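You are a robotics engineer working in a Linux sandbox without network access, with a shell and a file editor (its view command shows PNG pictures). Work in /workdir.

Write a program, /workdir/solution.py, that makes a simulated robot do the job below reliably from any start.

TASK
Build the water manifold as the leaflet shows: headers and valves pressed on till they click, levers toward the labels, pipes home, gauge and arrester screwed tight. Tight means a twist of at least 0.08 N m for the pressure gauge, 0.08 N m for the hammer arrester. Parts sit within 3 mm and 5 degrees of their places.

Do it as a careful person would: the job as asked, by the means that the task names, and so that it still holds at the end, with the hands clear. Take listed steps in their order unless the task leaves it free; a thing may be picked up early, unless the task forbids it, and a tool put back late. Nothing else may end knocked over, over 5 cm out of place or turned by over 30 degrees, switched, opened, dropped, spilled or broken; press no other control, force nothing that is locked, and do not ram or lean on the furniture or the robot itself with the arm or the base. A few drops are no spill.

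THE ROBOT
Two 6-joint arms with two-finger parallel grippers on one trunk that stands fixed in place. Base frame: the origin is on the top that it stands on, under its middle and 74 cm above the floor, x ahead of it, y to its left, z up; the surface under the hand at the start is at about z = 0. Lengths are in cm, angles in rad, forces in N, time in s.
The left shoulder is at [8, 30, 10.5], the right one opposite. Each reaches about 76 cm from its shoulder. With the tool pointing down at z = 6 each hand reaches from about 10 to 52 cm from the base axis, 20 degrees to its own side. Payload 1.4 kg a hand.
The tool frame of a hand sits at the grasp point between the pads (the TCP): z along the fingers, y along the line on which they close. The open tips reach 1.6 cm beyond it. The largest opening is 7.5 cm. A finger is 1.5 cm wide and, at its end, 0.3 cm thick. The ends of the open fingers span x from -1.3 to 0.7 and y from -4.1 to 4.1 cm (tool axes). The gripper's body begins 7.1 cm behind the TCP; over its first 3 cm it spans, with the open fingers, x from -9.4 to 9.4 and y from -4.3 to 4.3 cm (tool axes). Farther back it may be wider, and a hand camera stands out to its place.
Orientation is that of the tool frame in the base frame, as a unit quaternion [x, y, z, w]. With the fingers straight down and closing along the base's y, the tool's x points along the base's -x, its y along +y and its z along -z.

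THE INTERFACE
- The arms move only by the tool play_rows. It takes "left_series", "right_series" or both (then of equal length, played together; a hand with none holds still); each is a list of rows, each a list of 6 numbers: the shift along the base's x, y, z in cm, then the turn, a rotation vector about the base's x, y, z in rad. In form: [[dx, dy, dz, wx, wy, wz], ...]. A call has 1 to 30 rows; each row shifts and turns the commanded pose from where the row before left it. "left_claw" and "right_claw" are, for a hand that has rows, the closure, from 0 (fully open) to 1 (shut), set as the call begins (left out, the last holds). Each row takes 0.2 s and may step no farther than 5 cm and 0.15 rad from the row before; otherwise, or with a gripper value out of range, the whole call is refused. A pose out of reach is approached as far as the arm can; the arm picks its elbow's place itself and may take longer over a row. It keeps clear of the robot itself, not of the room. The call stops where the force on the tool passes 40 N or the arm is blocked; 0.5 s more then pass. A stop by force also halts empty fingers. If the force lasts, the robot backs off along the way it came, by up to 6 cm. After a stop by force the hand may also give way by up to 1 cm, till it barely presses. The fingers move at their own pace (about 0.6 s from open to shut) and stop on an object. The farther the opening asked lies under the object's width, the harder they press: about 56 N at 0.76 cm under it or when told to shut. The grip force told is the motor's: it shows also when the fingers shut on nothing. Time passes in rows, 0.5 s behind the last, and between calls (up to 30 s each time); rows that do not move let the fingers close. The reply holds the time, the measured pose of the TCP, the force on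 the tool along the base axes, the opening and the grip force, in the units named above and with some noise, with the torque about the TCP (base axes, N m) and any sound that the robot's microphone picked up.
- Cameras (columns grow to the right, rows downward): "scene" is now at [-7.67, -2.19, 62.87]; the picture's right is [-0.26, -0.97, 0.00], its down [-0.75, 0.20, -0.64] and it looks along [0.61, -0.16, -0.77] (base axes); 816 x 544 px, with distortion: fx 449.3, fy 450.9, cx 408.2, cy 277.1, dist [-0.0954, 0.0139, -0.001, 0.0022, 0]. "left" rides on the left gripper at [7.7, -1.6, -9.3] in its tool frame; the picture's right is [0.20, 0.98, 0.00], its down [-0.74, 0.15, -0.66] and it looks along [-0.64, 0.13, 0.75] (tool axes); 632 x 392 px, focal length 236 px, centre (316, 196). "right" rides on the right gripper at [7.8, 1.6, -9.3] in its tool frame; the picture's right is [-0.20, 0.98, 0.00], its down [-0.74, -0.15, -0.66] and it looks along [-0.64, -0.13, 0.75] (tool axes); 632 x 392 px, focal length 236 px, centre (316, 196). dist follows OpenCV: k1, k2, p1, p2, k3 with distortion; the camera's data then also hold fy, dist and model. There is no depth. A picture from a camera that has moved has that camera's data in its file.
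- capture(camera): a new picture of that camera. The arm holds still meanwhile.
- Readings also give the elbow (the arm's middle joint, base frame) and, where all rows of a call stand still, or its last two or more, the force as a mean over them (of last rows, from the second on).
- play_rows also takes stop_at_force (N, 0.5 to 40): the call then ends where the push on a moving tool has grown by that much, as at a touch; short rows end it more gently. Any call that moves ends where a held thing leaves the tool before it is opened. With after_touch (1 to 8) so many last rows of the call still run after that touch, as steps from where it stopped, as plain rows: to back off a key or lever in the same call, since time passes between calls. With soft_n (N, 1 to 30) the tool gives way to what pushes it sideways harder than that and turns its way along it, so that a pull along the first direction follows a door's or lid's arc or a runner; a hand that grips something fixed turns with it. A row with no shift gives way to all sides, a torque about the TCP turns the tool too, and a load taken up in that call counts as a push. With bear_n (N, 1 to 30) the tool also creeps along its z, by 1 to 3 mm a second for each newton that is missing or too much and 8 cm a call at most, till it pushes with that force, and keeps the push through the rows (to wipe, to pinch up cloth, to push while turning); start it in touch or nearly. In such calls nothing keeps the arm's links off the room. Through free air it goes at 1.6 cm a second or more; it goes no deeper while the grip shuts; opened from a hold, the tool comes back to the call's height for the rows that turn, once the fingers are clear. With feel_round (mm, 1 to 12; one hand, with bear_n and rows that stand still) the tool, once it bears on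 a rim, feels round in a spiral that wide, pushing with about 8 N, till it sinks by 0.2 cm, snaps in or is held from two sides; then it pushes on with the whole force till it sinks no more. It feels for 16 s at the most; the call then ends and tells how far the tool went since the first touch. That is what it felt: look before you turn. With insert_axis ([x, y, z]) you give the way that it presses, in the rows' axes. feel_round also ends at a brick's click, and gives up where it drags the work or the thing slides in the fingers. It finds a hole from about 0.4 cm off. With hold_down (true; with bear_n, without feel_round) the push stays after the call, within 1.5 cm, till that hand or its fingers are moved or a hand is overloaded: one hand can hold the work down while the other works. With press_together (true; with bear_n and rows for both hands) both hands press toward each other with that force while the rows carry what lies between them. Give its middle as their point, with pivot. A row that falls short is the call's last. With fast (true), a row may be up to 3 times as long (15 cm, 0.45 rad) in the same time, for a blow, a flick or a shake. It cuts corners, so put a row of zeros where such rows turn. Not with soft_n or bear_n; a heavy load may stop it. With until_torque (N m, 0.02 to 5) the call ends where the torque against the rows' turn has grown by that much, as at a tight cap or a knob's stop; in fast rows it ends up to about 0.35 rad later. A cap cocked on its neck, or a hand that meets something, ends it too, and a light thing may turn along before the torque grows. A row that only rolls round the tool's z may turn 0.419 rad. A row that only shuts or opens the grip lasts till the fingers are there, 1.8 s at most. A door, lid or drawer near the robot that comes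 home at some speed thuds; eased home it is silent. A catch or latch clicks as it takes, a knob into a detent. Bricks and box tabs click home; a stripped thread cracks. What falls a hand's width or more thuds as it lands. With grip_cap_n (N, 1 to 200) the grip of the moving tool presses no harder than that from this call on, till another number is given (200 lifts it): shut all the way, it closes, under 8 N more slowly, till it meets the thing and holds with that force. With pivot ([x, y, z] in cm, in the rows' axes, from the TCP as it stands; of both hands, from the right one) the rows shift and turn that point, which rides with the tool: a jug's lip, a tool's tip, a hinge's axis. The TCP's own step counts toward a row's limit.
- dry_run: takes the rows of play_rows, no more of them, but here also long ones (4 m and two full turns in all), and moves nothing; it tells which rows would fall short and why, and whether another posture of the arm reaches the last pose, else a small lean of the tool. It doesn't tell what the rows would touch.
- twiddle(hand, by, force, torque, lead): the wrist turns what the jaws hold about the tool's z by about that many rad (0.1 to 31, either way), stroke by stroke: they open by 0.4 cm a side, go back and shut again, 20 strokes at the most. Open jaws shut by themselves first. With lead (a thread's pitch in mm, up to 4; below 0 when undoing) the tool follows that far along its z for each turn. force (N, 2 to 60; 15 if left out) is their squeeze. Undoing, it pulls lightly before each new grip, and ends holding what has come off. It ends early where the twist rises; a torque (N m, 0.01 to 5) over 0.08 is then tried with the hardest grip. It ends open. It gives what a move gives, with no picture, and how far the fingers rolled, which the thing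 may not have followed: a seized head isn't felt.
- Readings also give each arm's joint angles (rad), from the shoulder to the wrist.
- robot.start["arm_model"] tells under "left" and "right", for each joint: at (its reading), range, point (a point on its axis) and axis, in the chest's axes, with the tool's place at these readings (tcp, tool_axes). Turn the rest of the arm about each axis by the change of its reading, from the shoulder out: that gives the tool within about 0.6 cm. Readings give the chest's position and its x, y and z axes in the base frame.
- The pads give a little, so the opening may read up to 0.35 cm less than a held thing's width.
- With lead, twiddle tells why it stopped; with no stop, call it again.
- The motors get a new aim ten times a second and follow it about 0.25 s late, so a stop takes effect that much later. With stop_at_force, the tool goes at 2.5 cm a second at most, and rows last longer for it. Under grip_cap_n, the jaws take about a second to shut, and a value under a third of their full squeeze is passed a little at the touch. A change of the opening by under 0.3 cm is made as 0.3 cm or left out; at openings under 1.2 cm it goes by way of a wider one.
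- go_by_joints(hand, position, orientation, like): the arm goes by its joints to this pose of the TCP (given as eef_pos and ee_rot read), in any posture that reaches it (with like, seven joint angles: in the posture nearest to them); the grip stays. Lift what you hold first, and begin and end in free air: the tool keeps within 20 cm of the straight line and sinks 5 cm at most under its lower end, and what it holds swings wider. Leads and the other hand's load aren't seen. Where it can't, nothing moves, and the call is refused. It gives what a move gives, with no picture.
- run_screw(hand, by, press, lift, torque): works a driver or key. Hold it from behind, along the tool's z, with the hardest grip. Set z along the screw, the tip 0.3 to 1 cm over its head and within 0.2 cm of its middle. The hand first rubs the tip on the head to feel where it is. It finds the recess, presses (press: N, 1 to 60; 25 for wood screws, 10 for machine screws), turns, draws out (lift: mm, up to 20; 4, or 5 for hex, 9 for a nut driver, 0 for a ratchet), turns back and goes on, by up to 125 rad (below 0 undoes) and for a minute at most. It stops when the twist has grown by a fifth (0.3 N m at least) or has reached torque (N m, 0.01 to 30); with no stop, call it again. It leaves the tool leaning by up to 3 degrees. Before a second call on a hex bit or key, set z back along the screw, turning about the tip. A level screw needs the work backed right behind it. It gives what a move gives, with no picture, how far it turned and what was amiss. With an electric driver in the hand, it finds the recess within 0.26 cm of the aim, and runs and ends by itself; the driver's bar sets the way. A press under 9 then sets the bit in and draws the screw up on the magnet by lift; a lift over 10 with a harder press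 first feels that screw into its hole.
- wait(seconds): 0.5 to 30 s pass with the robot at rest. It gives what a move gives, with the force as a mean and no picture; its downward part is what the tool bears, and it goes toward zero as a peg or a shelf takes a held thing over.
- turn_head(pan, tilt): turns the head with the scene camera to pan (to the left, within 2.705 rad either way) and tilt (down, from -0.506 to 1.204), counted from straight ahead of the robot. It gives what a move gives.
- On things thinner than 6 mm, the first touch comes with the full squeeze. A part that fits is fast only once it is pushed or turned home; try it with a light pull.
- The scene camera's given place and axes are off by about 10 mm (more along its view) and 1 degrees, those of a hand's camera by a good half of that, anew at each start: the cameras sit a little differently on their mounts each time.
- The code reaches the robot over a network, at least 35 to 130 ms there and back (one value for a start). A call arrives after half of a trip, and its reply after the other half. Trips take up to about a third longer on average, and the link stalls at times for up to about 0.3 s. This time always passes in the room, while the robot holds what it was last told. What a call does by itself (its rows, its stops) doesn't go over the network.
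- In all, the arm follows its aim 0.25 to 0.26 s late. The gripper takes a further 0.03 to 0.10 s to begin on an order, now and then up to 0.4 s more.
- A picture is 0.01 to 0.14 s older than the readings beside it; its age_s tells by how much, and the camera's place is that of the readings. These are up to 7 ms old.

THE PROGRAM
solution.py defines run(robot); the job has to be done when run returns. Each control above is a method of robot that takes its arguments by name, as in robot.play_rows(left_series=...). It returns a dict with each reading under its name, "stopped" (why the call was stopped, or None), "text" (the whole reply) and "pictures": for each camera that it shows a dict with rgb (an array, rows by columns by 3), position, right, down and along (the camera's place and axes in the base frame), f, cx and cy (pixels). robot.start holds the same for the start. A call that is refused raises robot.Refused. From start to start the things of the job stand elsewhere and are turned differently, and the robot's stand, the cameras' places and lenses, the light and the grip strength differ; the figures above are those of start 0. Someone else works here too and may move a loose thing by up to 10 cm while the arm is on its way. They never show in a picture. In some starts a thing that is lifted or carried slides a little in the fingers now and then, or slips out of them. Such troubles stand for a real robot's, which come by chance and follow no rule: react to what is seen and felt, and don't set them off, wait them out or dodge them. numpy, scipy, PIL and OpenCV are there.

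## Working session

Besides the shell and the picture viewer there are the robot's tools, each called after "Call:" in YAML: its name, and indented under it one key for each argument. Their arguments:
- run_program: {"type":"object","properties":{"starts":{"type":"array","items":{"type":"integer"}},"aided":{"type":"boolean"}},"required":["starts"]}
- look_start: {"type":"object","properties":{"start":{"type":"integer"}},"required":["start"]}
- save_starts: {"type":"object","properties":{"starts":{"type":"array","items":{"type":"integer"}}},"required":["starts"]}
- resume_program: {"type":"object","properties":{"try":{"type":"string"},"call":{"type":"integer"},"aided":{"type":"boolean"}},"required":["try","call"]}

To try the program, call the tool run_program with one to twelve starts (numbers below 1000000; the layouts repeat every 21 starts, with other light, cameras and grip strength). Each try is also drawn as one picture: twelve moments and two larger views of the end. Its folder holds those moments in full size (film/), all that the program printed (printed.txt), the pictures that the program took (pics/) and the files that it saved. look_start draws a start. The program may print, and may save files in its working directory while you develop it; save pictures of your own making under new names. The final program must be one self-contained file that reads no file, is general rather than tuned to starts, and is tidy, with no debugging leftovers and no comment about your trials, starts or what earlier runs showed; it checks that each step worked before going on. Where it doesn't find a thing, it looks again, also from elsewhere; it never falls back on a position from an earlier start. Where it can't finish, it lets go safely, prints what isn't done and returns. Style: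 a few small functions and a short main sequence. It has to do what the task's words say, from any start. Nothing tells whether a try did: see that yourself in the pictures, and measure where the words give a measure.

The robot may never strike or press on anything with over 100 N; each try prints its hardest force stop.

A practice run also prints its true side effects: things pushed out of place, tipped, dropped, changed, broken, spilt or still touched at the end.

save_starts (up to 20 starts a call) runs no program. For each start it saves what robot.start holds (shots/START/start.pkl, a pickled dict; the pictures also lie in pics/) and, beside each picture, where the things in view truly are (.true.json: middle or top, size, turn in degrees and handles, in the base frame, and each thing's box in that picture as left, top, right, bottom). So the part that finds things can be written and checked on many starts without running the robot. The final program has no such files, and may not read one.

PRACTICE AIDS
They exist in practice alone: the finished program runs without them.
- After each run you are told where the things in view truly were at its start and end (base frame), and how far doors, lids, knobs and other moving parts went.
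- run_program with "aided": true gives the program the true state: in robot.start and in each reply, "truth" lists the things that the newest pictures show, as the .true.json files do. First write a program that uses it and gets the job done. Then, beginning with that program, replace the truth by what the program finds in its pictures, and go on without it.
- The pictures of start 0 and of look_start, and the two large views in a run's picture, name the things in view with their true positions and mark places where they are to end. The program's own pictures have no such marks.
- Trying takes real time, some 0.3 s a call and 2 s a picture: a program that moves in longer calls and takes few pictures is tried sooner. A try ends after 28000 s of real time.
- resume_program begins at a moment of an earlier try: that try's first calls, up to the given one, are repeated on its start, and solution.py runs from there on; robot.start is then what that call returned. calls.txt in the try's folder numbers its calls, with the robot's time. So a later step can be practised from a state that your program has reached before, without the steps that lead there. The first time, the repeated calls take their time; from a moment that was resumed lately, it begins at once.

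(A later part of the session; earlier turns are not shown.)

```bash
cd /workdir; cat src/80_steps.py; cat dev/hooks.py dev/build.sh
```

```text
# ---------------------------------------------------------------- looking for parts

LOOKOUTS = [(x, y, 0.2) for x, ys in ((-16, (-4, -24, -44)), (7, (-44, -26, -4, 18, 38)), (-16, (38, 18))) for y in ys]


def anywhere(point):
    return True


def take_turn(bench, arm):
    park(bench, bench.arms[arm is bench.arms[0]])


def survey(bench, lost=None):
    for arm in bench.arms:
        park(bench, arm)
    update(bench, *head_view(bench), anywhere, lost)


def lookout(bench, arm, spot, distance):
    """A posture with a clear sight of a spot, and unlike those tried lately; None if the arm has none."""
    options, obstacles = [], bench.obstacles(arm)
    for extra, offset in ((0, (-1, 0, 0)), (0.3, (-1, 0, 4)), (0.4, (4, 0, -1)), (0.4, (-7, 0, -2)), (0.6, (0, 9, -2)), (0.6, (0, -9, -2))):
        postures, slant = viewpoints(arm, spot, distance * EZ + offset)
        tried = sum(np.maximum(0.8 - norm(postures - q, axis=1), 0) for q in [q for q, _ in bench.looks] + arm.shunned)
        options += zip(extra + slant + tried + 0.2 * norm(postures - arm.q, axis=1), postures)
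    screens = [(body, T) for body, T in bench.things() if body.gap(apply(inv(T), [spot]))[0] > 0.5]
    for _, q in sorted(options, key=lambda option: option[0]):
        eye = (arm.pose_at(q) @ arm.mount)[:3, 3]
        if (elbow_room(arm, q[None], hand_points(OPEN)) > 0.8 and room(arm, q, obstacles, 2.5) >= 2.5 and
                all(body.cast(apply(inv(T), eye), (spot - eye)[None] @ T[:3, :3])[0] > 0.95 for body, T in screens)):
            return q


def inspect(bench, spot, lost=None, distance=12):
    """Looks at a spot from close by; from the head, if no hand can."""
    for arm in bench.arms[::-1 if spot[1] < -3 else 1]:
        take_turn(bench, arm)
        if arm.width < OPEN - 0.3:
            arm.set_width(OPEN)
        goal = lookout(bench, arm, spot, distance)
        if goal is not None:
            bench.looks.append((goal, spot))
            travel(bench, arm, goal)
            for part in update(bench, *hand_view(bench, arm), lambda point: norm((point - spot)[:2]) < distance + 3, lost):
                part.sure &= norm((part.place - spot)[:2]) < 8
            return
    bench.looks.append((arm.q, spot))
    survey(bench, lost)


def search(bench, kinds, near=None):
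    """Looks all over the table with the hands' cameras, until no part of these kinds is missing."""
    spots = list(apply(bench.plate, LOOKOUTS))
    if near is not None:
        spots = [near * (1, 1, 0) + 2 * EZ] + sorted(spots, key=lambda spot: norm(spot - near))
    for spot in spots:
        missing = [kind for kind in kinds if bench.misses(kind)]
        if not missing:
            return
        try:
            inspect(bench, spot, missing[0], 17)
        except Setback:
            continue


# ---------------------------------------------------------------- picking up and putting down

SLIPS = [np.array([shift((x, 0, z)) @ turn(a * DEG * EY) for x, z, a in product(
    np.arange(-1.2, 1.3, 0.2), np.arange(-1.2, 1.7, 0.2), angles)]) for angles in ((0,), range(-21, 22, 3))]


def spun(kind, T):
    """The poses to try for a part that is expected at T."""
    return [T @ turn(a * DEG * EZ) for a in ((0, 28, -28) if kind.body.spin else (0,))]


def locate(view, kind, T, others):
    fits = [track(view, kind.body, guess, others, (0.6, 0.6, 0.4, 0.03, 0.03, 0.1)) for guess in spun(kind, T)]
    return max(fits, key=lambda f: f.match)


def check_before_grip(bench, arm, part, move):
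    """Looks at a part from just above its grip, and corrects its pose."""
    view, hand = hand_view(bench, arm)
    others, handle = bench.things(part) + hand, shift(move.grip.middle)
    seen = locate(view, part.kind, move.start, others)
    seen.T = drooped(part.kind, seen.T)
    moved = step_between(move.start @ handle, seen.T @ handle)
    LOG("  pre", seen.match, moved[:3], moved[3:] / DEG)
    part.match, part.sure = seen.match, seen.match > 0.7
    if seen.match > 0.45:
        part.T = seen.T
    if seen.match < 0.45 or norm(moved[:3]) > 1.5 or norm(moved[3:]) > 0.25:
        raise Setback("the %s isn't where it was" % part.kind.name)
    for rival in recognise(view, [replace(part, sure=True)], others)[:1]:
        if rival.kind is not part.kind or norm(step_between(part.T, rival.T)[3:]) > 1:
            bench.loose[bench.loose.index(part)] = replace(rival, T=grounded(bench, view, rival))
            raise Setback("the %s isn't what it seemed" % part.kind.name)


def pick(bench, part, move):
    arm, grip = move.arm, move.grip
    take_turn(bench, arm)
    arm.set_width(move.width)
    above, part.sure = arm.posture_for(backed(move.start @ grip.T, LIFT)), False
    travel(bench, arm, above)
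    arm.shunned.append(above)
    bench.looks.clear()
    check_before_grip(bench, arm, part, move)
    tool = part.T @ grip.T
    check_pose(bench, arm, tool, move.start @ grip.T, grip.width, part)
    part.match, part.sure = 0.4, False
    arm.arrive(backed(tool, LIFT - 0.5))
    try:
        if arm.lower(tool) > 0.4:
            arm.play([arm.q])
        handle = apply(inv(arm.pose) @ part.T, grip.middle)
        if handle[2] > 1.45 or norm((arm.pose - tool)[:2, 3]) > 0.8:
            raise Setback("something is in the fingers' way")
        arm.set_width(0)
        if abs(arm.width - grip.width + 0.1) > 0.5:
            raise Setback("the fingers missed the %s" % part.kind.name)
    except Setback:
        let_go(arm, move.width)
        raise
    off = step_between(HERE, inv(arm.pose) @ tool)
    bench.loose.remove(part)
    arm.shunned.pop()
    arm.hold(Part(part.kind, shift(off[:3] * (1, 0, 1)) @ turn(off[4] * EY) @ inv(grip.T)),
             replace(grip, doubt=grip.doubt if handle[2] < 1.3 else np.inf))
    arm.slide(backed(arm.pose, LIFT))


def look_at_load(bench, arm):
    """Sees how the part sits in the fingers now; it may have slid and turned between the pads. Returns the picture."""
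    def merit(seen):
        slip = step_between(HERE, seen.T @ inv(arm.anchor))
        return seen.match * min(seen.count / 40, 1) - min(abs(slip[4]) * 2.3, 0.25) - 0.05 * norm(slip[:3])

    view, hand = hand_view(bench, arm)
    held, near, fingers, fits = arm.held, copy(view), [(hand[0][0], HERE)], []
    near.T = arm.mount
    for pitch in (0, 35, -35, 70, -70):
        guess = turn(pitch * DEG * EY) @ arm.anchor
        starts = spun(held.kind, guess) + [T for slips in SLIPS for T in likeliest(near, held.kind.body, guess, fingers, slips, 2)]
        fits += [fit(near, held.kind.body, T, fingers, (0.15, 0.03, 0.15, 0.015, 0.02, 0.03), pivot=np.zeros(3)) for T in starts]
        seen = max(fits, key=lambda f: merit(f) + 0.03 * (f is fits[0]))
        if seen.match > 0.45:
            break
    LOG("   load", [round(float(f.match), 2) for f in fits[:7]], len(fits), seen.match, seen.count, err(held.T, seen.T))
    if seen.match > 0.3:
        held.T, arm.anchor = seen.T, arm.anchor if seen is fits[0] else seen.T
    return view, hand[:1] + arm.load(arm.pose), seen.match > 0.3


def let_go(arm, width):
    arm.hold(None)
    arm.play([arm.q])
    arm.set_width(width)
    arm.slide(backed(arm.pose, LIFT))


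def check_load(bench, arm, goal):
    """Makes sure that the held part can still be brought to a goal, as it sits in the fingers now."""
    check_pose(bench, arm, goal @ inv(arm.held.T), goal @ arm.grip.T, arm.grip.width)


def put_down(bench, arm, move):
    travel(bench, arm, arm.posture_for(backed(move.goal @ move.grip.T, LIFT)))
    *_, sure = look_at_load(bench, arm)
    check_load(bench, arm, move.goal)
    miss = arm.lower(shift(-0.1 * EZ) @ move.goal @ inv(arm.held.T), 1.0)
    bench.loose.append(Part(arm.held.kind, move.goal, 0.4, sure and miss < 1 and move.steps > 1))
    let_go(arm, move.release)


# ---------------------------------------------------------------- fitting parts

NUT_GRIPS = {GAUGE: (4.1, OPEN, 25), ARRESTER: (4.0, 5.2, 55)}  # the tool's height, the opening and the squeeze
ASKEW = 2.2 * DEG  # a lever that is farther round is put right
TIGHT = 0.16  # N m beyond the arm's own friction: twice what is asked


def drift(bench, view, hand):
    """The move from where things are to where the arm, in its present posture, takes them to be."""
    seen = track(view, bench.built, bench.plate, hand + bench.before_landmark(), (0.3, 0.3, 0.3, 0.01, 0.01, 0.01), 12)
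    return seen.T @ inv(bench.plate) if seen.match > 0.4 else HERE


def seating_pose(bench, arm, goal):
    """The tool's pose that would bring the held part to goal, going by one picture of both."""
    view, hand, sure = look_at_load(bench, arm)
    if not sure:
        raise Setback("the %s can't be made out in the fingers" % arm.held.kind.name)
    return drift(bench, view, hand) @ goal @ inv(arm.held.T)


def misfit(kind, T, goal):
    """How far a part is from a goal: sideways, upward and in its turn. For a header, the worse of its clips counts."""
    ends = [(0, 2.2, 0), (0, kind.body.lo[1] + 3.4, 0)] if kind.family == "header" else [(0, 0, 0)]
    off = apply(T, ends) - apply(goal, ends)
    return SimpleNamespace(aside=norm(off[:, :2], axis=1).max(), height=off[:, 2].max(), turn=norm(step_between(T, goal)[3:]))


def held_misfit(arm, tool):
    """How far the held part is from where it would be with the tool at a pose."""
    return misfit(arm.held.kind, arm.pose @ arm.held.T, tool @ arm.held.T)


def line_up(bench, arm, goal):
    """Brings the held part to just above its seat; returns the tool's pose for the seated part."""
    gate = shift((ENTRY[arm.held.kind.family][0] + 0.5) * EZ)
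    tool = seating_pose(bench, arm, goal)
    for k in range(6):
        check_load(bench, arm, goal)
        if k == 0:
            arm.slide(gate @ tool)
        arm.settle(gate @ tool, True, 1.2, 5)
        tool = seating_pose(bench, arm, goal)
        off = held_misfit(arm, gate @ tool)
        LOG("  lineup", off.aside, off.height, off.turn / DEG)
        if k and off.aside < 0.12 + 0.02 * k and abs(off.height) < 0.3 and off.turn < (1 + 0.2 * k) * DEG:
            break
    if off.aside > 0.4 or off.turn > 4 * DEG:
        raise Setback("the %s can't be lined up" % arm.held.kind.name)
    return tool


def insert(bench, arm, goal):
    """Lowers the held part onto its seat until it has entered. The camera is least sure of distances, so each new try
    is a little farther from it or nearer to it. Returns the tool's pose for the seated part."""
    rim, inside = ENTRY[arm.held.kind.family]
    heights = np.r_[np.linspace(rim + 0.3, rim - 0.6, 12), np.linspace(rim - 0.6, inside - 0.55, 4)]
    step = unit((goal - arm.pose @ arm.mount)[:3, 3] * (1, 1, 0)) * (0.25 if arm.held.kind.family == "pipe" else 0.1)
    for number, k in enumerate((0, 1, -1, 2, 0, -2, 3)):
        tool = line_up(bench, arm, goal)
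        arm.jiggle([shift(k * step + height * EZ) @ tool for height in heights])
        tool = seating_pose(bench, arm, goal)
        height = held_misfit(arm, tool).height
        LOG("  down", k, step, height, held_misfit(arm, tool).aside, held_misfit(arm, tool).turn / DEG)
        if height < inside:
            return shift(k * step) @ tool
        if number == 0 and height > rim:
            step = -step
        arm.slide(shift(0.8 * EZ) @ arm.pose)
    raise Setback("the %s didn't go in" % arm.held.kind.name)


def press_home(bench, arm, goal, tool):
    """Presses harder and harder until the held part has clicked, if it is one that does, and shows to be down."""
    silent = arm.held.kind.family == "pipe"
    arm.settle(tool, False, 1.0, 2, 5)
    for push in (10, 15, 20, 24, 28, 32, 35, 38, 41, 44):
        clicked = arm.clicked
        arm.settle(arm.pose, False, 1.0, 2, push)
        LOG("  press", push, held_misfit(arm, tool).height, held_misfit(arm, tool).aside, arm.reply[arm.hand + "_force"], arm.width)
        if clicked or silent and push > 20:
            arm.play([arm.q])
            height = held_misfit(arm, seating_pose(bench, arm, goal)).height
            LOG("  unloaded", height, arm.reply[arm.hand + "_force"])
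            if height < (0.5 + 0.05 * (push - 24) if silent else 0.45):
                return
    raise Setback("the %s didn't go home" % arm.held.kind.name)


def seen_on_seat(bench, arm, seat):
    """The pose in which a part shows at its seat; None if it can't be made out there."""
    view, hand = hand_view(bench, arm)
    body, home, off = seat.kind.body, bench.plate @ seat.T, drift(bench, view, hand)
    others = hand + [(other, T) for other, T in bench.things() if other is not body or norm(T - home) > 1e-6]
    fits = [fit(view, body, off @ home, others, (0.1, 0.1, 0.5, 0.02, 0.02, 0.05), start=shift(z * EZ) @ off @ home)
            for z in (0, 0.6, 1.2)]
    seen = max(fits, key=lambda f: f.match + 0.04 * (f is fits[0]))
    LOG("  seen", [round(float(f.match), 2) for f in fits], err(off @ home, seen.T))
    return inv(off) @ seen.T if seen.match > 0.4 else None


def swivel(bench, arm, seat, T, tool, width):
    """Turns a mounted valve, which shows at T, on its stub until its lever faces the label; tool is a grip on it."""
    home = bench.plate @ seat.T
    for _ in range(4):
        twist = 0.0 if T is None else step_between(T, home)[5]
        if abs(twist) < ASKEW:
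            return
        LOG("SWIVEL", twist / DEG)
        try:
            arm.arrive(backed(tool, LIFT - 0.5))
            arm.lower(tool)
            arm.set_width(0)
            arm.settle(turn((twist + 0.02 * np.sign(twist)) * EZ, home[:3, 3]) @ arm.pose, False, 1.0, 4)
        finally:
            let_go(arm, width)
        T = seen_on_seat(bench, arm, seat)
    print("The lever of a %s may be askew." % seat.kind.name)


def fit_on(bench, arm, move, seat):
    travel(bench, arm, arm.posture_for(backed(move.goal @ move.grip.T, LIFT)))
    arm.clicked = False
    try:
        tool = insert(bench, arm, move.goal)
        if seat.kind not in NUT_GRIPS:
            press_home(bench, arm, move.goal, tool)
    except Setback:
        arm.play([arm.q])
        if not arm.clicked:
            arm.grip = replace(arm.grip, doubt=arm.grip.doubt + 6)
            arm.slide(backed(arm.pose, LIFT))
            raise
    tool = arm.pose
    let_go(arm, move.release)
    T = seen_on_seat(bench, arm, seat)
    if T is None and not arm.clicked:
        bench.loose.append(Part(seat.kind, move.goal, 0.4))
        raise Setback("the %s doesn't show on its seat" % seat.kind.name)
    if T is not None and misfit(seat.kind, T, move.goal).height > (0.9 if seat.kind in NUT_GRIPS else 0.55):
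        bench.loose.append(Part(seat.kind, T, 0.4, True))
        raise Setback("the %s isn't home" % seat.kind.name)
    bench.add(seat)
    if seat.kind in NUT_GRIPS:
        bench.slack[seat] = 0.0
    if seat.kind.family == "valve":
        swivel(bench, arm, seat, T, tool, move.release)


def stroke(arm, T, lean):
    """The postures of the longest clockwise turn that an arm can make about a nut, gripping it at T."""
    postures = arm.posture_for(np.array([T @ turn(-a * EZ) @ pose(DOWN) @ turn(lean * EY) for a in np.arange(180) * 0.07]))
    ends = np.r_[-1, np.nonzero(leeway(postures) < 0.05)[0], len(postures)]
    k = np.diff(ends).argmax()
    return postures[ends[k] + 1:ends[k + 1]]


def twists(arm, segments, push):
    """Goes through the segments of a stroke, and gives the torque at the end of each."""
    for segment in segments:
        arm.follow(segment, 0.8, push)
        yield arm.reply[arm.hand + "_torque"][2]


def turn_down(bench, arm, seat, postures):
    """Turns a nut stroke by stroke until it is tight. The grip is such that it slips on a nut that is well tight."""
    _, width, squeeze = NUT_GRIPS[seat.kind]
    segments = np.array_split(postures[1:], 1 + len(postures) // 11)
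    go_round(arm, postures, 0)
    idle, firm = list(twists(arm, segments, 0)), 0
    LOG("  idle", idle)
    for _ in range(12):
        go_round(arm, postures, 0)
        arm.set_width(0, grip_cap_n=squeeze)
        if arm.width < 1.5:
            bench.mounted.remove(seat)
            del bench.slack[seat]
            raise Setback("the %s isn't on its stud" % seat.kind.name)
        for twist, friction, segment in zip(twists(arm, segments, 3.0), idle, segments):
            bench.slack[seat] += 0.07 * len(segment)
            firm = firm + 1 if twist > friction + TIGHT else 0
            LOG("  twist", twist, bench.slack[seat], arm.width)
            if firm == 2:
                return
        arm.play([arm.q])
        arm.set_width(width, grip_cap_n=200)
    raise Setback("the %s doesn't get tight" % seat.kind.name)


def way_in(arm, postures):
    """Tool poses that lead from above a nut, leaning if need be, to one of the postures of its stroke; and to which."""
    for lean, k in product((0, 15, -15, 30, -30, 40, -40), range(len(postures))):
        T = arm.pose_at(postures[k])
        way = np.array([*(backed(T @ turn(lean * DEG * EY), height) for height in (7.5, 4, 0)), T])
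        if leeway(arm.posture_for(way[:3])).min() > 0.15:
            return way, k
    raise Setback("the %s hand can't get at the nut" % arm.hand)


def go_round(arm, postures, k):
    """Goes along a stroke to its k-th posture."""
    now = np.argmin(norm(postures - arm.q, axis=1))
    arm.follow(postures[np.linspace(now, k, abs(now - k) + 1).round().astype(int)], 1.3)


def screw_tight(bench, seat):
    height, width, _ = NUT_GRIPS[seat.kind]
    T = bench.plate @ seat.T @ shift(height * EZ)
    options = [(stroke(arm, T, lean * DEG), arm, abs(lean)) for arm in bench.arms for lean in (0, 8, -8)]
    postures, arm, _ = max(options, key=lambda option: len(option[0]) - 2 * option[2])
    way, k = way_in(arm, postures)
    take_turn(bench, arm)
    arm.set_width(width)
    travel(bench, arm, arm.posture_for(way[0]))
    try:
        for T in way[2:]:
            arm.slide(T)
        turn_down(bench, arm, seat, postures)
    finally:
        arm.play([arm.q])
        arm.set_width(width, grip_cap_n=200)
        go_round(arm, postures, k)
        for T in way[2::-2]:
            arm.slide(T)
    T = seen_on_seat(bench, arm, seat)
    if bench.slack[seat] < 4 * np.pi and (T is None or misfit(seat.kind, T, bench.plate @ seat.T).height > 0.3):
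        raise Setback("the %s sticks before it is down" % seat.kind.name)
    del bench.slack[seat]


# ---- dev hooks
import pickle as _pk, time as _tm, os as _os, traceback as _tb
np.set_printoptions(precision=2, suppress=True, linewidth=200)
_log = open('log.txt', 'w'); _S = SimpleNamespace(t=0, n=0, pic=0, truth=None, bench=None, views=[], calls=0)
def LOG(*a):
    print('%6.1f c%d p%d' % (_S.t, _S.calls, _S.pic), *[('%.2f' % x if isinstance(x, (float, np.floating)) else x) for x in a], file=_log, flush=True)
def err(A, B):
    e = step_between(A, B); return '[%s|%s]' % (' '.join('%.2f' % x for x in e[:3]), ' '.join('%.1f' % x for x in e[3:] / DEG))
class Spy:
    def __init__(s, r):
        s.r = r; s.start = dict(r.start); s.Refused = r.Refused
        if 'left' not in s.start.get('pictures', {}): s.start['pictures'] = {h: r.capture(camera=h)['pictures'][h] for h in ('left', 'right')}
    def __getattr__(s, name):
        f = getattr(s.r, name)
        def g(**kw):
            out = f(**kw); _S.t = out.get('time', _S.t); _S.calls += 1
            if name == 'capture': _S.pic += 1; _S.truth = out.get('truth')
            extra = [l for l in out['text'].split('\n') if l and not l.startswith(('left_', 'right_', 'chest', 'head', 'time', 'left joints', 'right joints', 'truth'))]
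            extra = [l for l in extra if not l.startswith('stops so far')]
            if extra and name != 'capture': LOG('   say', name, ' / '.join(extra)[:300])
            return out
        return g
def wrap(name, after, owner=None):
    f = getattr(owner, name) if owner else globals()[name]
    def g(*a, **k):
        t0 = _tm.process_time(); out = f(*a, **k); after(out, _tm.process_time() - t0, *a, **k); return out
    if owner: setattr(owner, name, g)
    else: globals()[name] = g
def keep(tag, view, **kw):
    d = dict(tag=tag, rgb=np.uint8(view.rgb), focal=view.focal, centre=view.centre, T=view.T, truth=_S.truth, t=_S.t, **kw); b = _S.bench
    if b: d.update(plate=b.plate, mounted=[(p.kind.name, p.T) for p in b.mounted], loose=[(p.kind.name, p.T) for p in b.loose], arms=[dict(q=a.q, pose=a.pose, width=a.width, base=a.base, bias=a.bias, mount=a.mount, held=a.held and (a.held.kind.name, a.held.T)) for a in b.arms])
    _pk.dump(d, open('view%03d.pkl' % _S.pic, 'wb'))
wrap('__init__', lambda o, dt, s, r: setattr(_S, 'bench', s), Bench)
wrap('hand_view', lambda o, dt, b, arm: keep(arm.hand, o[0]))
wrap('head_view', lambda o, dt, b: keep('scene', o[0]))
wrap('track', lambda o, dt, v, body, T, *a, **k: LOG('   track', len(body.solids), 'm', o.match, 'n', o.count, err(T, o.T), 'cpu', dt))
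wrap('learn_mount', lambda o, dt, b, arm: LOG('mount', arm.hand, o, err(arm.told_mount, arm.mount)))
wrap('calibrate', lambda o, dt, arm, s: LOG('calib', arm.hand, len(s), arm.bias / DEG, err(HERE, arm.base), err(arm.finger_mount, arm.mount), 'cpu', dt))
wrap('travel', lambda o, dt, b, arm, q: LOG(' travel', arm.hand, arm.pose[:3, 3], 'miss', err(arm.pose_at(q), arm.pose), 'cpu', dt))
def _wt(arm):
    if not arm.held: return 0.0
    q = arm.q; a0 = inverse(arm.hand, arm.aim_for(q)) - arm.sag - q
    return float((inverse(arm.hand, arm.aim) - q)[:4] * STIFFNESS[:4] / BAND[:4] ** 2 / STIFFNESS[:4] @ a0[:4] / (a0[:4] / BAND[:4] ** 2 @ a0[:4]) * arm.held.kind.weight)
wrap('settle', lambda o, dt, arm, T, *a, **k: LOG(' settle', arm.hand, 'miss', err(T, arm.pose), 'F', arm.reply[arm.hand + '_force'], 'tare', arm.tare), Arm)
wrap('update', lambda o, dt, *a, **k: LOG('update', 'cpu', dt, '; '.join('%s %s %.2f' % (p.kind.name[:9], p.place.round(1), p.match) for p in o)))
def _desc(m):
    if not m: return 'NONE'
    T = m.start @ m.grip.T; G = m.goal @ m.grip.T
    return '%s steps %d h%s w%.1f/%.1f tilt %.0f->%.0f to %s up%.0f cost %.1f' % (m.arm.hand, m.steps, np.round(m.grip.middle, 1), m.width, m.release, angle(T[:3, 2], -EZ) / DEG, angle(G[:3, 2], -EZ) / DEG, m.goal[:3, 3].round(0), m.goal[2, 2], m.cost)
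wrap('plan', lambda o, dt, b, part, seat, *a: LOG('PLAN', part.kind.name, part.place, _desc(o), 'cpu', dt))
wrap('set_width', lambda o, dt, arm, w, **k: LOG(' width', w, '->', arm.width, 'grip', arm.reply[arm.hand + '_finger_force']), Arm)
def _true_of(kind, near):
    W = _S.bench.plate @ inv(shift((36.3, -10, PLATE_TOP)))
    c = [(norm(apply(W, t['centre']) - near), apply(W, t['centre']), t) for t in _S.truth or [] if t['name'] == kind.name]
    return min(c, key=lambda x: x[0]) if c else None
def _held(o, dt, b, arm, *a):
    p = apply(arm.pose @ arm.held.T, arm.held.kind.body.mid); t = _true_of(arm.held.kind, p)
    if t: LOG('   held est-true', p - t[1], 'true', t[2]['centre'], 'yaw', t[2]['yaw'], 'tilt', t[2]['tilt'])
wrap('look_at_load', _held)
def _left(o, dt, b, arm, move, seat):
    p = apply(b.plate @ seat.T, seat.kind.body.mid); t = _true_of(seat.kind, p)
    if t: LOG('DONE', seat.kind.name, 'true-seat', t[1] - p, 'true', t[2]['centre'], 'yaw', t[2]['yaw'], 'tilt', t[2]['tilt'], t[2]['foot_top_z'])
wrap('fit_on', _left); wrap('screw_tight', lambda o, dt, b, seat: _left(o, dt, b, 0, 0, seat))
def _ck(o, dt, b, *a):
    if any(x.held for x in b.arms): return
    _pk.dump(dict(plate=b.plate, mounted=[SEATS.index(p) for p in b.mounted], loose=[(p.kind.name, p.T, p.match, p.sure) for p in b.loose], pic=_S.pic, calls=_S.calls,
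        arms=[{k: v for k, v in vars(x).items() if k not in ('robot', 'reply')} for x in b.arms], slack={SEATS.index(k): v for k, v in b.slack.items()}, rest={k: v for k, v in vars(b).items() if k not in ('robot', 'arms', 'plate', 'built', 'mounted', 'loose', 'slack')}), open('ck%d.pkl' % _S.calls, 'wb')); LOG('CK', _S.calls)
wrap('advance', _ck)
_prepare = prepare
def prepare(b):
    robot = b.robot
    if robot.start['time'] < 1:
        _prepare(b); LOG('STOCK', [k.name for k in KINDS if b.misses(k)], len(b.loose)); _ck(0, 0, b); return
    c = [d for f in open('/workdir/dev/resume.txt').read().split() for d in [_pk.load(open('/workdir/runs/' + f, 'rb'))]]
    d = min(c, key=lambda d: sum(norm(a['told'][:3, 3] - robot.start[a['hand'] + '_eef_pos']) for a in d['arms']))
    vars(b).update(d['rest']); b.plate = d['plate']
    _S.calls, _S.pic = d['calls'], d['pic']
    b.slack = {SEATS[k]: v for k, v in d['slack'].items()}
    for k in d['mounted']: b.add(SEATS[k])
    b.loose = [Part([k for k in KINDS if k.name == n][0], *r) for n, *r in d['loose']]
    for x, a in zip(b.arms, d['arms']): vars(x).update({k: v for k, v in a.items() if k not in ('told', 'aim', 'width')})
_advance = advance
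def advance(b, step):
    if step and _S.t - _S.last > 1200: LOG('TIMEOUT'); raise KeyboardInterrupt
    n = len(b.mounted) - len(b.slack); _advance(b, step)
    if len(b.mounted) - len(b.slack) > n: _S.last = _S.t
_stand_clear = stand_clear
def stand_clear(b):
    import sys
    if sys.exc_info()[0] is not KeyboardInterrupt: _stand_clear(b)
_run = run
def run(robot):
    _S.last = robot.start['time'] + 200
    try: _run(Spy(robot))
    except BaseException: LOG(_tb.format_exc()); print(_tb.format_exc()[-300:])
    LOG('cpu total', _tm.process_time())
#!/bin/bash
# usage: build.sh [extra dev files...]; with no arguments builds the clean solution
cd /workdir
if [ $# = 0 ]; then cat src/*.py | grep -v -E '^\s*LOG\(' > solution.py; else cat src/*.py "$@" > solution.py; fi
python3 -m py_compile solution.py && wc -l solution.py
```

```bash
cd /workdir; cp -r src src_bak5; dev/build.sh; python3 -m pyflakes solution.py 2>&1 | head; cd dev; cat p3.py | head -40; cat y5.py | head -30; timeout 300 python3 y5.py 26 27 75 52 -36 | tail -20
```

```text
1956 solution.py
python3.13: No module named pyflakes
exec(open('/workdir/dev/p1.py').read().split("if __name__")[0])
from multiprocessing import Pool
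def pose_from(t,k):
    yaw,tilt=t['yaw']*DEG,t['tilt']*DEG; h=lambda a:np.array([np.cos(a),np.sin(a),0])
    if k.family=='header':
        R=rot(EZ*(yaw+np.pi/2))
        if t['tilt']>45: R=R@rot(EY*-tilt)
    elif t['tilt']<20 or k.family in('gauge','pipe'): R=rot(EZ*(yaw+np.pi/2))@rot(EX*tilt)
    elif k.family=='arrester': R=frame((0,0,0),h(yaw+np.pi/2)*np.sin(tilt)+EZ*np.cos(tilt),EZ)[:3,:3]
    else:
        def Rof(a):
            z=h(a)*np.sin(tilt)+EZ*np.cos(tilt); y=unit(-EZ+z*z[2]); return np.column_stack([np.cross(y,z),y,z])@rot(EZ*-15*DEG)
        def e(a): y=-Rof(a)[:,1]; return abs((np.arctan2(y[1],y[0])-yaw+np.pi)%(2*np.pi)-np.pi)
        R=Rof(min(np.arange(0,360,2)*DEG,key=e))
    return pose(R,np.array(t['centre'])-R@k.body.mid)
def layout(s):
    b=load_ck('/workdir/runs/016_start1/'+sorted(f for f in os.listdir('/workdir/runs/016_start1') if f.startswith('ck') and len(f)==8)[0]); b.plate=P0.copy(); b.vacated=[]; b.looks=[]; b.mounted=[]; b.loose=[]
    for a in b.arms: a.bias=np.zeros(6); a.base=HERE; a.width=OPEN; a.shunned=[]
    for t in truth(s)+truth(s+21):
        if t['name'] in [k.name for k in KINDS] and all(norm(p.place-t['centre'])>0.8 for p in b.loose):
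            k=kind_of(t['name']); b.loose.append(Part(k,pose_from(t,k)))
    return b
def sim(s):
    b=layout(s); out=[]; n=0; cpu=time.process_time()
    def pick_(b,part,m): got.append((part,m))
    globals()['pick']=pick_; globals()['take_turn']=globals()['travel']=lambda *a:None; globals()['LOG']=lambda *a:out.append(str(a[:5]))
    for a in b.arms: a.set_width=a.arrive=a.lower=a.slide=lambda *x:None
    for p in b.loose: p.sure=True
    for step in STEPS:
        for _ in range(12):
            seats={}
            for seat in step:
                if seat not in b.mounted and any(p.kind is seat.kind for p in b.loose): seats.setdefault(seat.kind,seat)
            if not seats: break
            got=[]
            try: fetch(b,seats)
            except Setback as e: out.append(str(e)); b.loose=[p for p in b.loose if p.sure]; continue
            if not got: out.append('SHOVED'); [setattr(p,'sure',True) for p in b.loose]; continue
            part,m=got[0]; n+=m.steps
            if part.kind not in seats: out.append('ASIDE %s %s %s'%(part.kind.name[:9],part.place.round(0),desc(m))); part.T=m.goal; continue
from dv2 import *
import dv2
r,s,p,x,y=sys.argv[1:6]
L=load_view(f'/workdir/runs/{int(r):03d}_start{s}/view{int(p):03d}.pkl'); b=L.b
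for a in b.arms: a.shunned=[]; a.held=None
update(b,L.v,L.hid,lambda pt: norm(pt[:2]-(float(x),float(y)))<12)
part=min(b.loose,key=lambda q:norm(q.place[:2]-(float(x),float(y))))
print(part.kind.name,part.place,'axis',part.T[:3,2],'lever',-part.T[:3,0], 'plate',b.plate[:3,3])
seat=[s for s in SEATS if s.kind is part.kind][1]
near=sorted((o for o in b.loose if o is not part),key=lambda o:norm(o.place-part.place))[:6]
print([(o.kind.name[:9],o.place.round(0).tolist()) for o in near])
def d(m): return m and '%s steps %d h%s w%.1f tilt %.0f cost %.1f'%(m.arm.hand,m.steps,np.round(m.grip.middle,1),m.width,angle((m.start@m.grip.T)[:3,2],-EZ)/DEG,m.cost)
for n in range(0,7): print(n,d(plan(b.without(near[:n]),part,seat)))
red lever valve [ 52.184 -35.8     2.024] axis [-0.124  0.992  0.027] lever [-0.968 -0.115 -0.225] plate [ 36.73  -10.205   1.8  ]
[('white pla', [48.0, -36.0, 5.0]), ('red plast', [48.0, -42.0, 5.0]), ('blue plas', [41.0, -36.0, 5.0]), ('blue plas', [41.0, -41.0, 5.0]), ('red plast', [48.0, -48.0, 5.0]), ('blue leve', [36.0, -33.0, 2.0])]
0 right steps 3 h[0.  0.  0.7] w3.0 tilt 7 cost 3.8
1 right steps 3 h[0.  0.  1.5] w3.4 tilt 11 cost 2.3
2 right steps 3 h[0.  0.  1.5] w3.7 tilt 11 cost 2.1
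3 right steps 3 h[0.  0.  1.5] w3.7 tilt 11 cost 2.1
4 right steps 3 h[0.  0.  1.5] w3.7 tilt 11 cost 2.1
5 right steps 3 h[0.  0.  1.5] w3.7 tilt 11 cost 2.1
6 right steps 3 h[0.  0.  1.5] w3.7 tilt 11 cost 2.1
```

```bash
cd /workdir; dev/build.sh dev/hooks.py
```

```text
2064 solution.py
```

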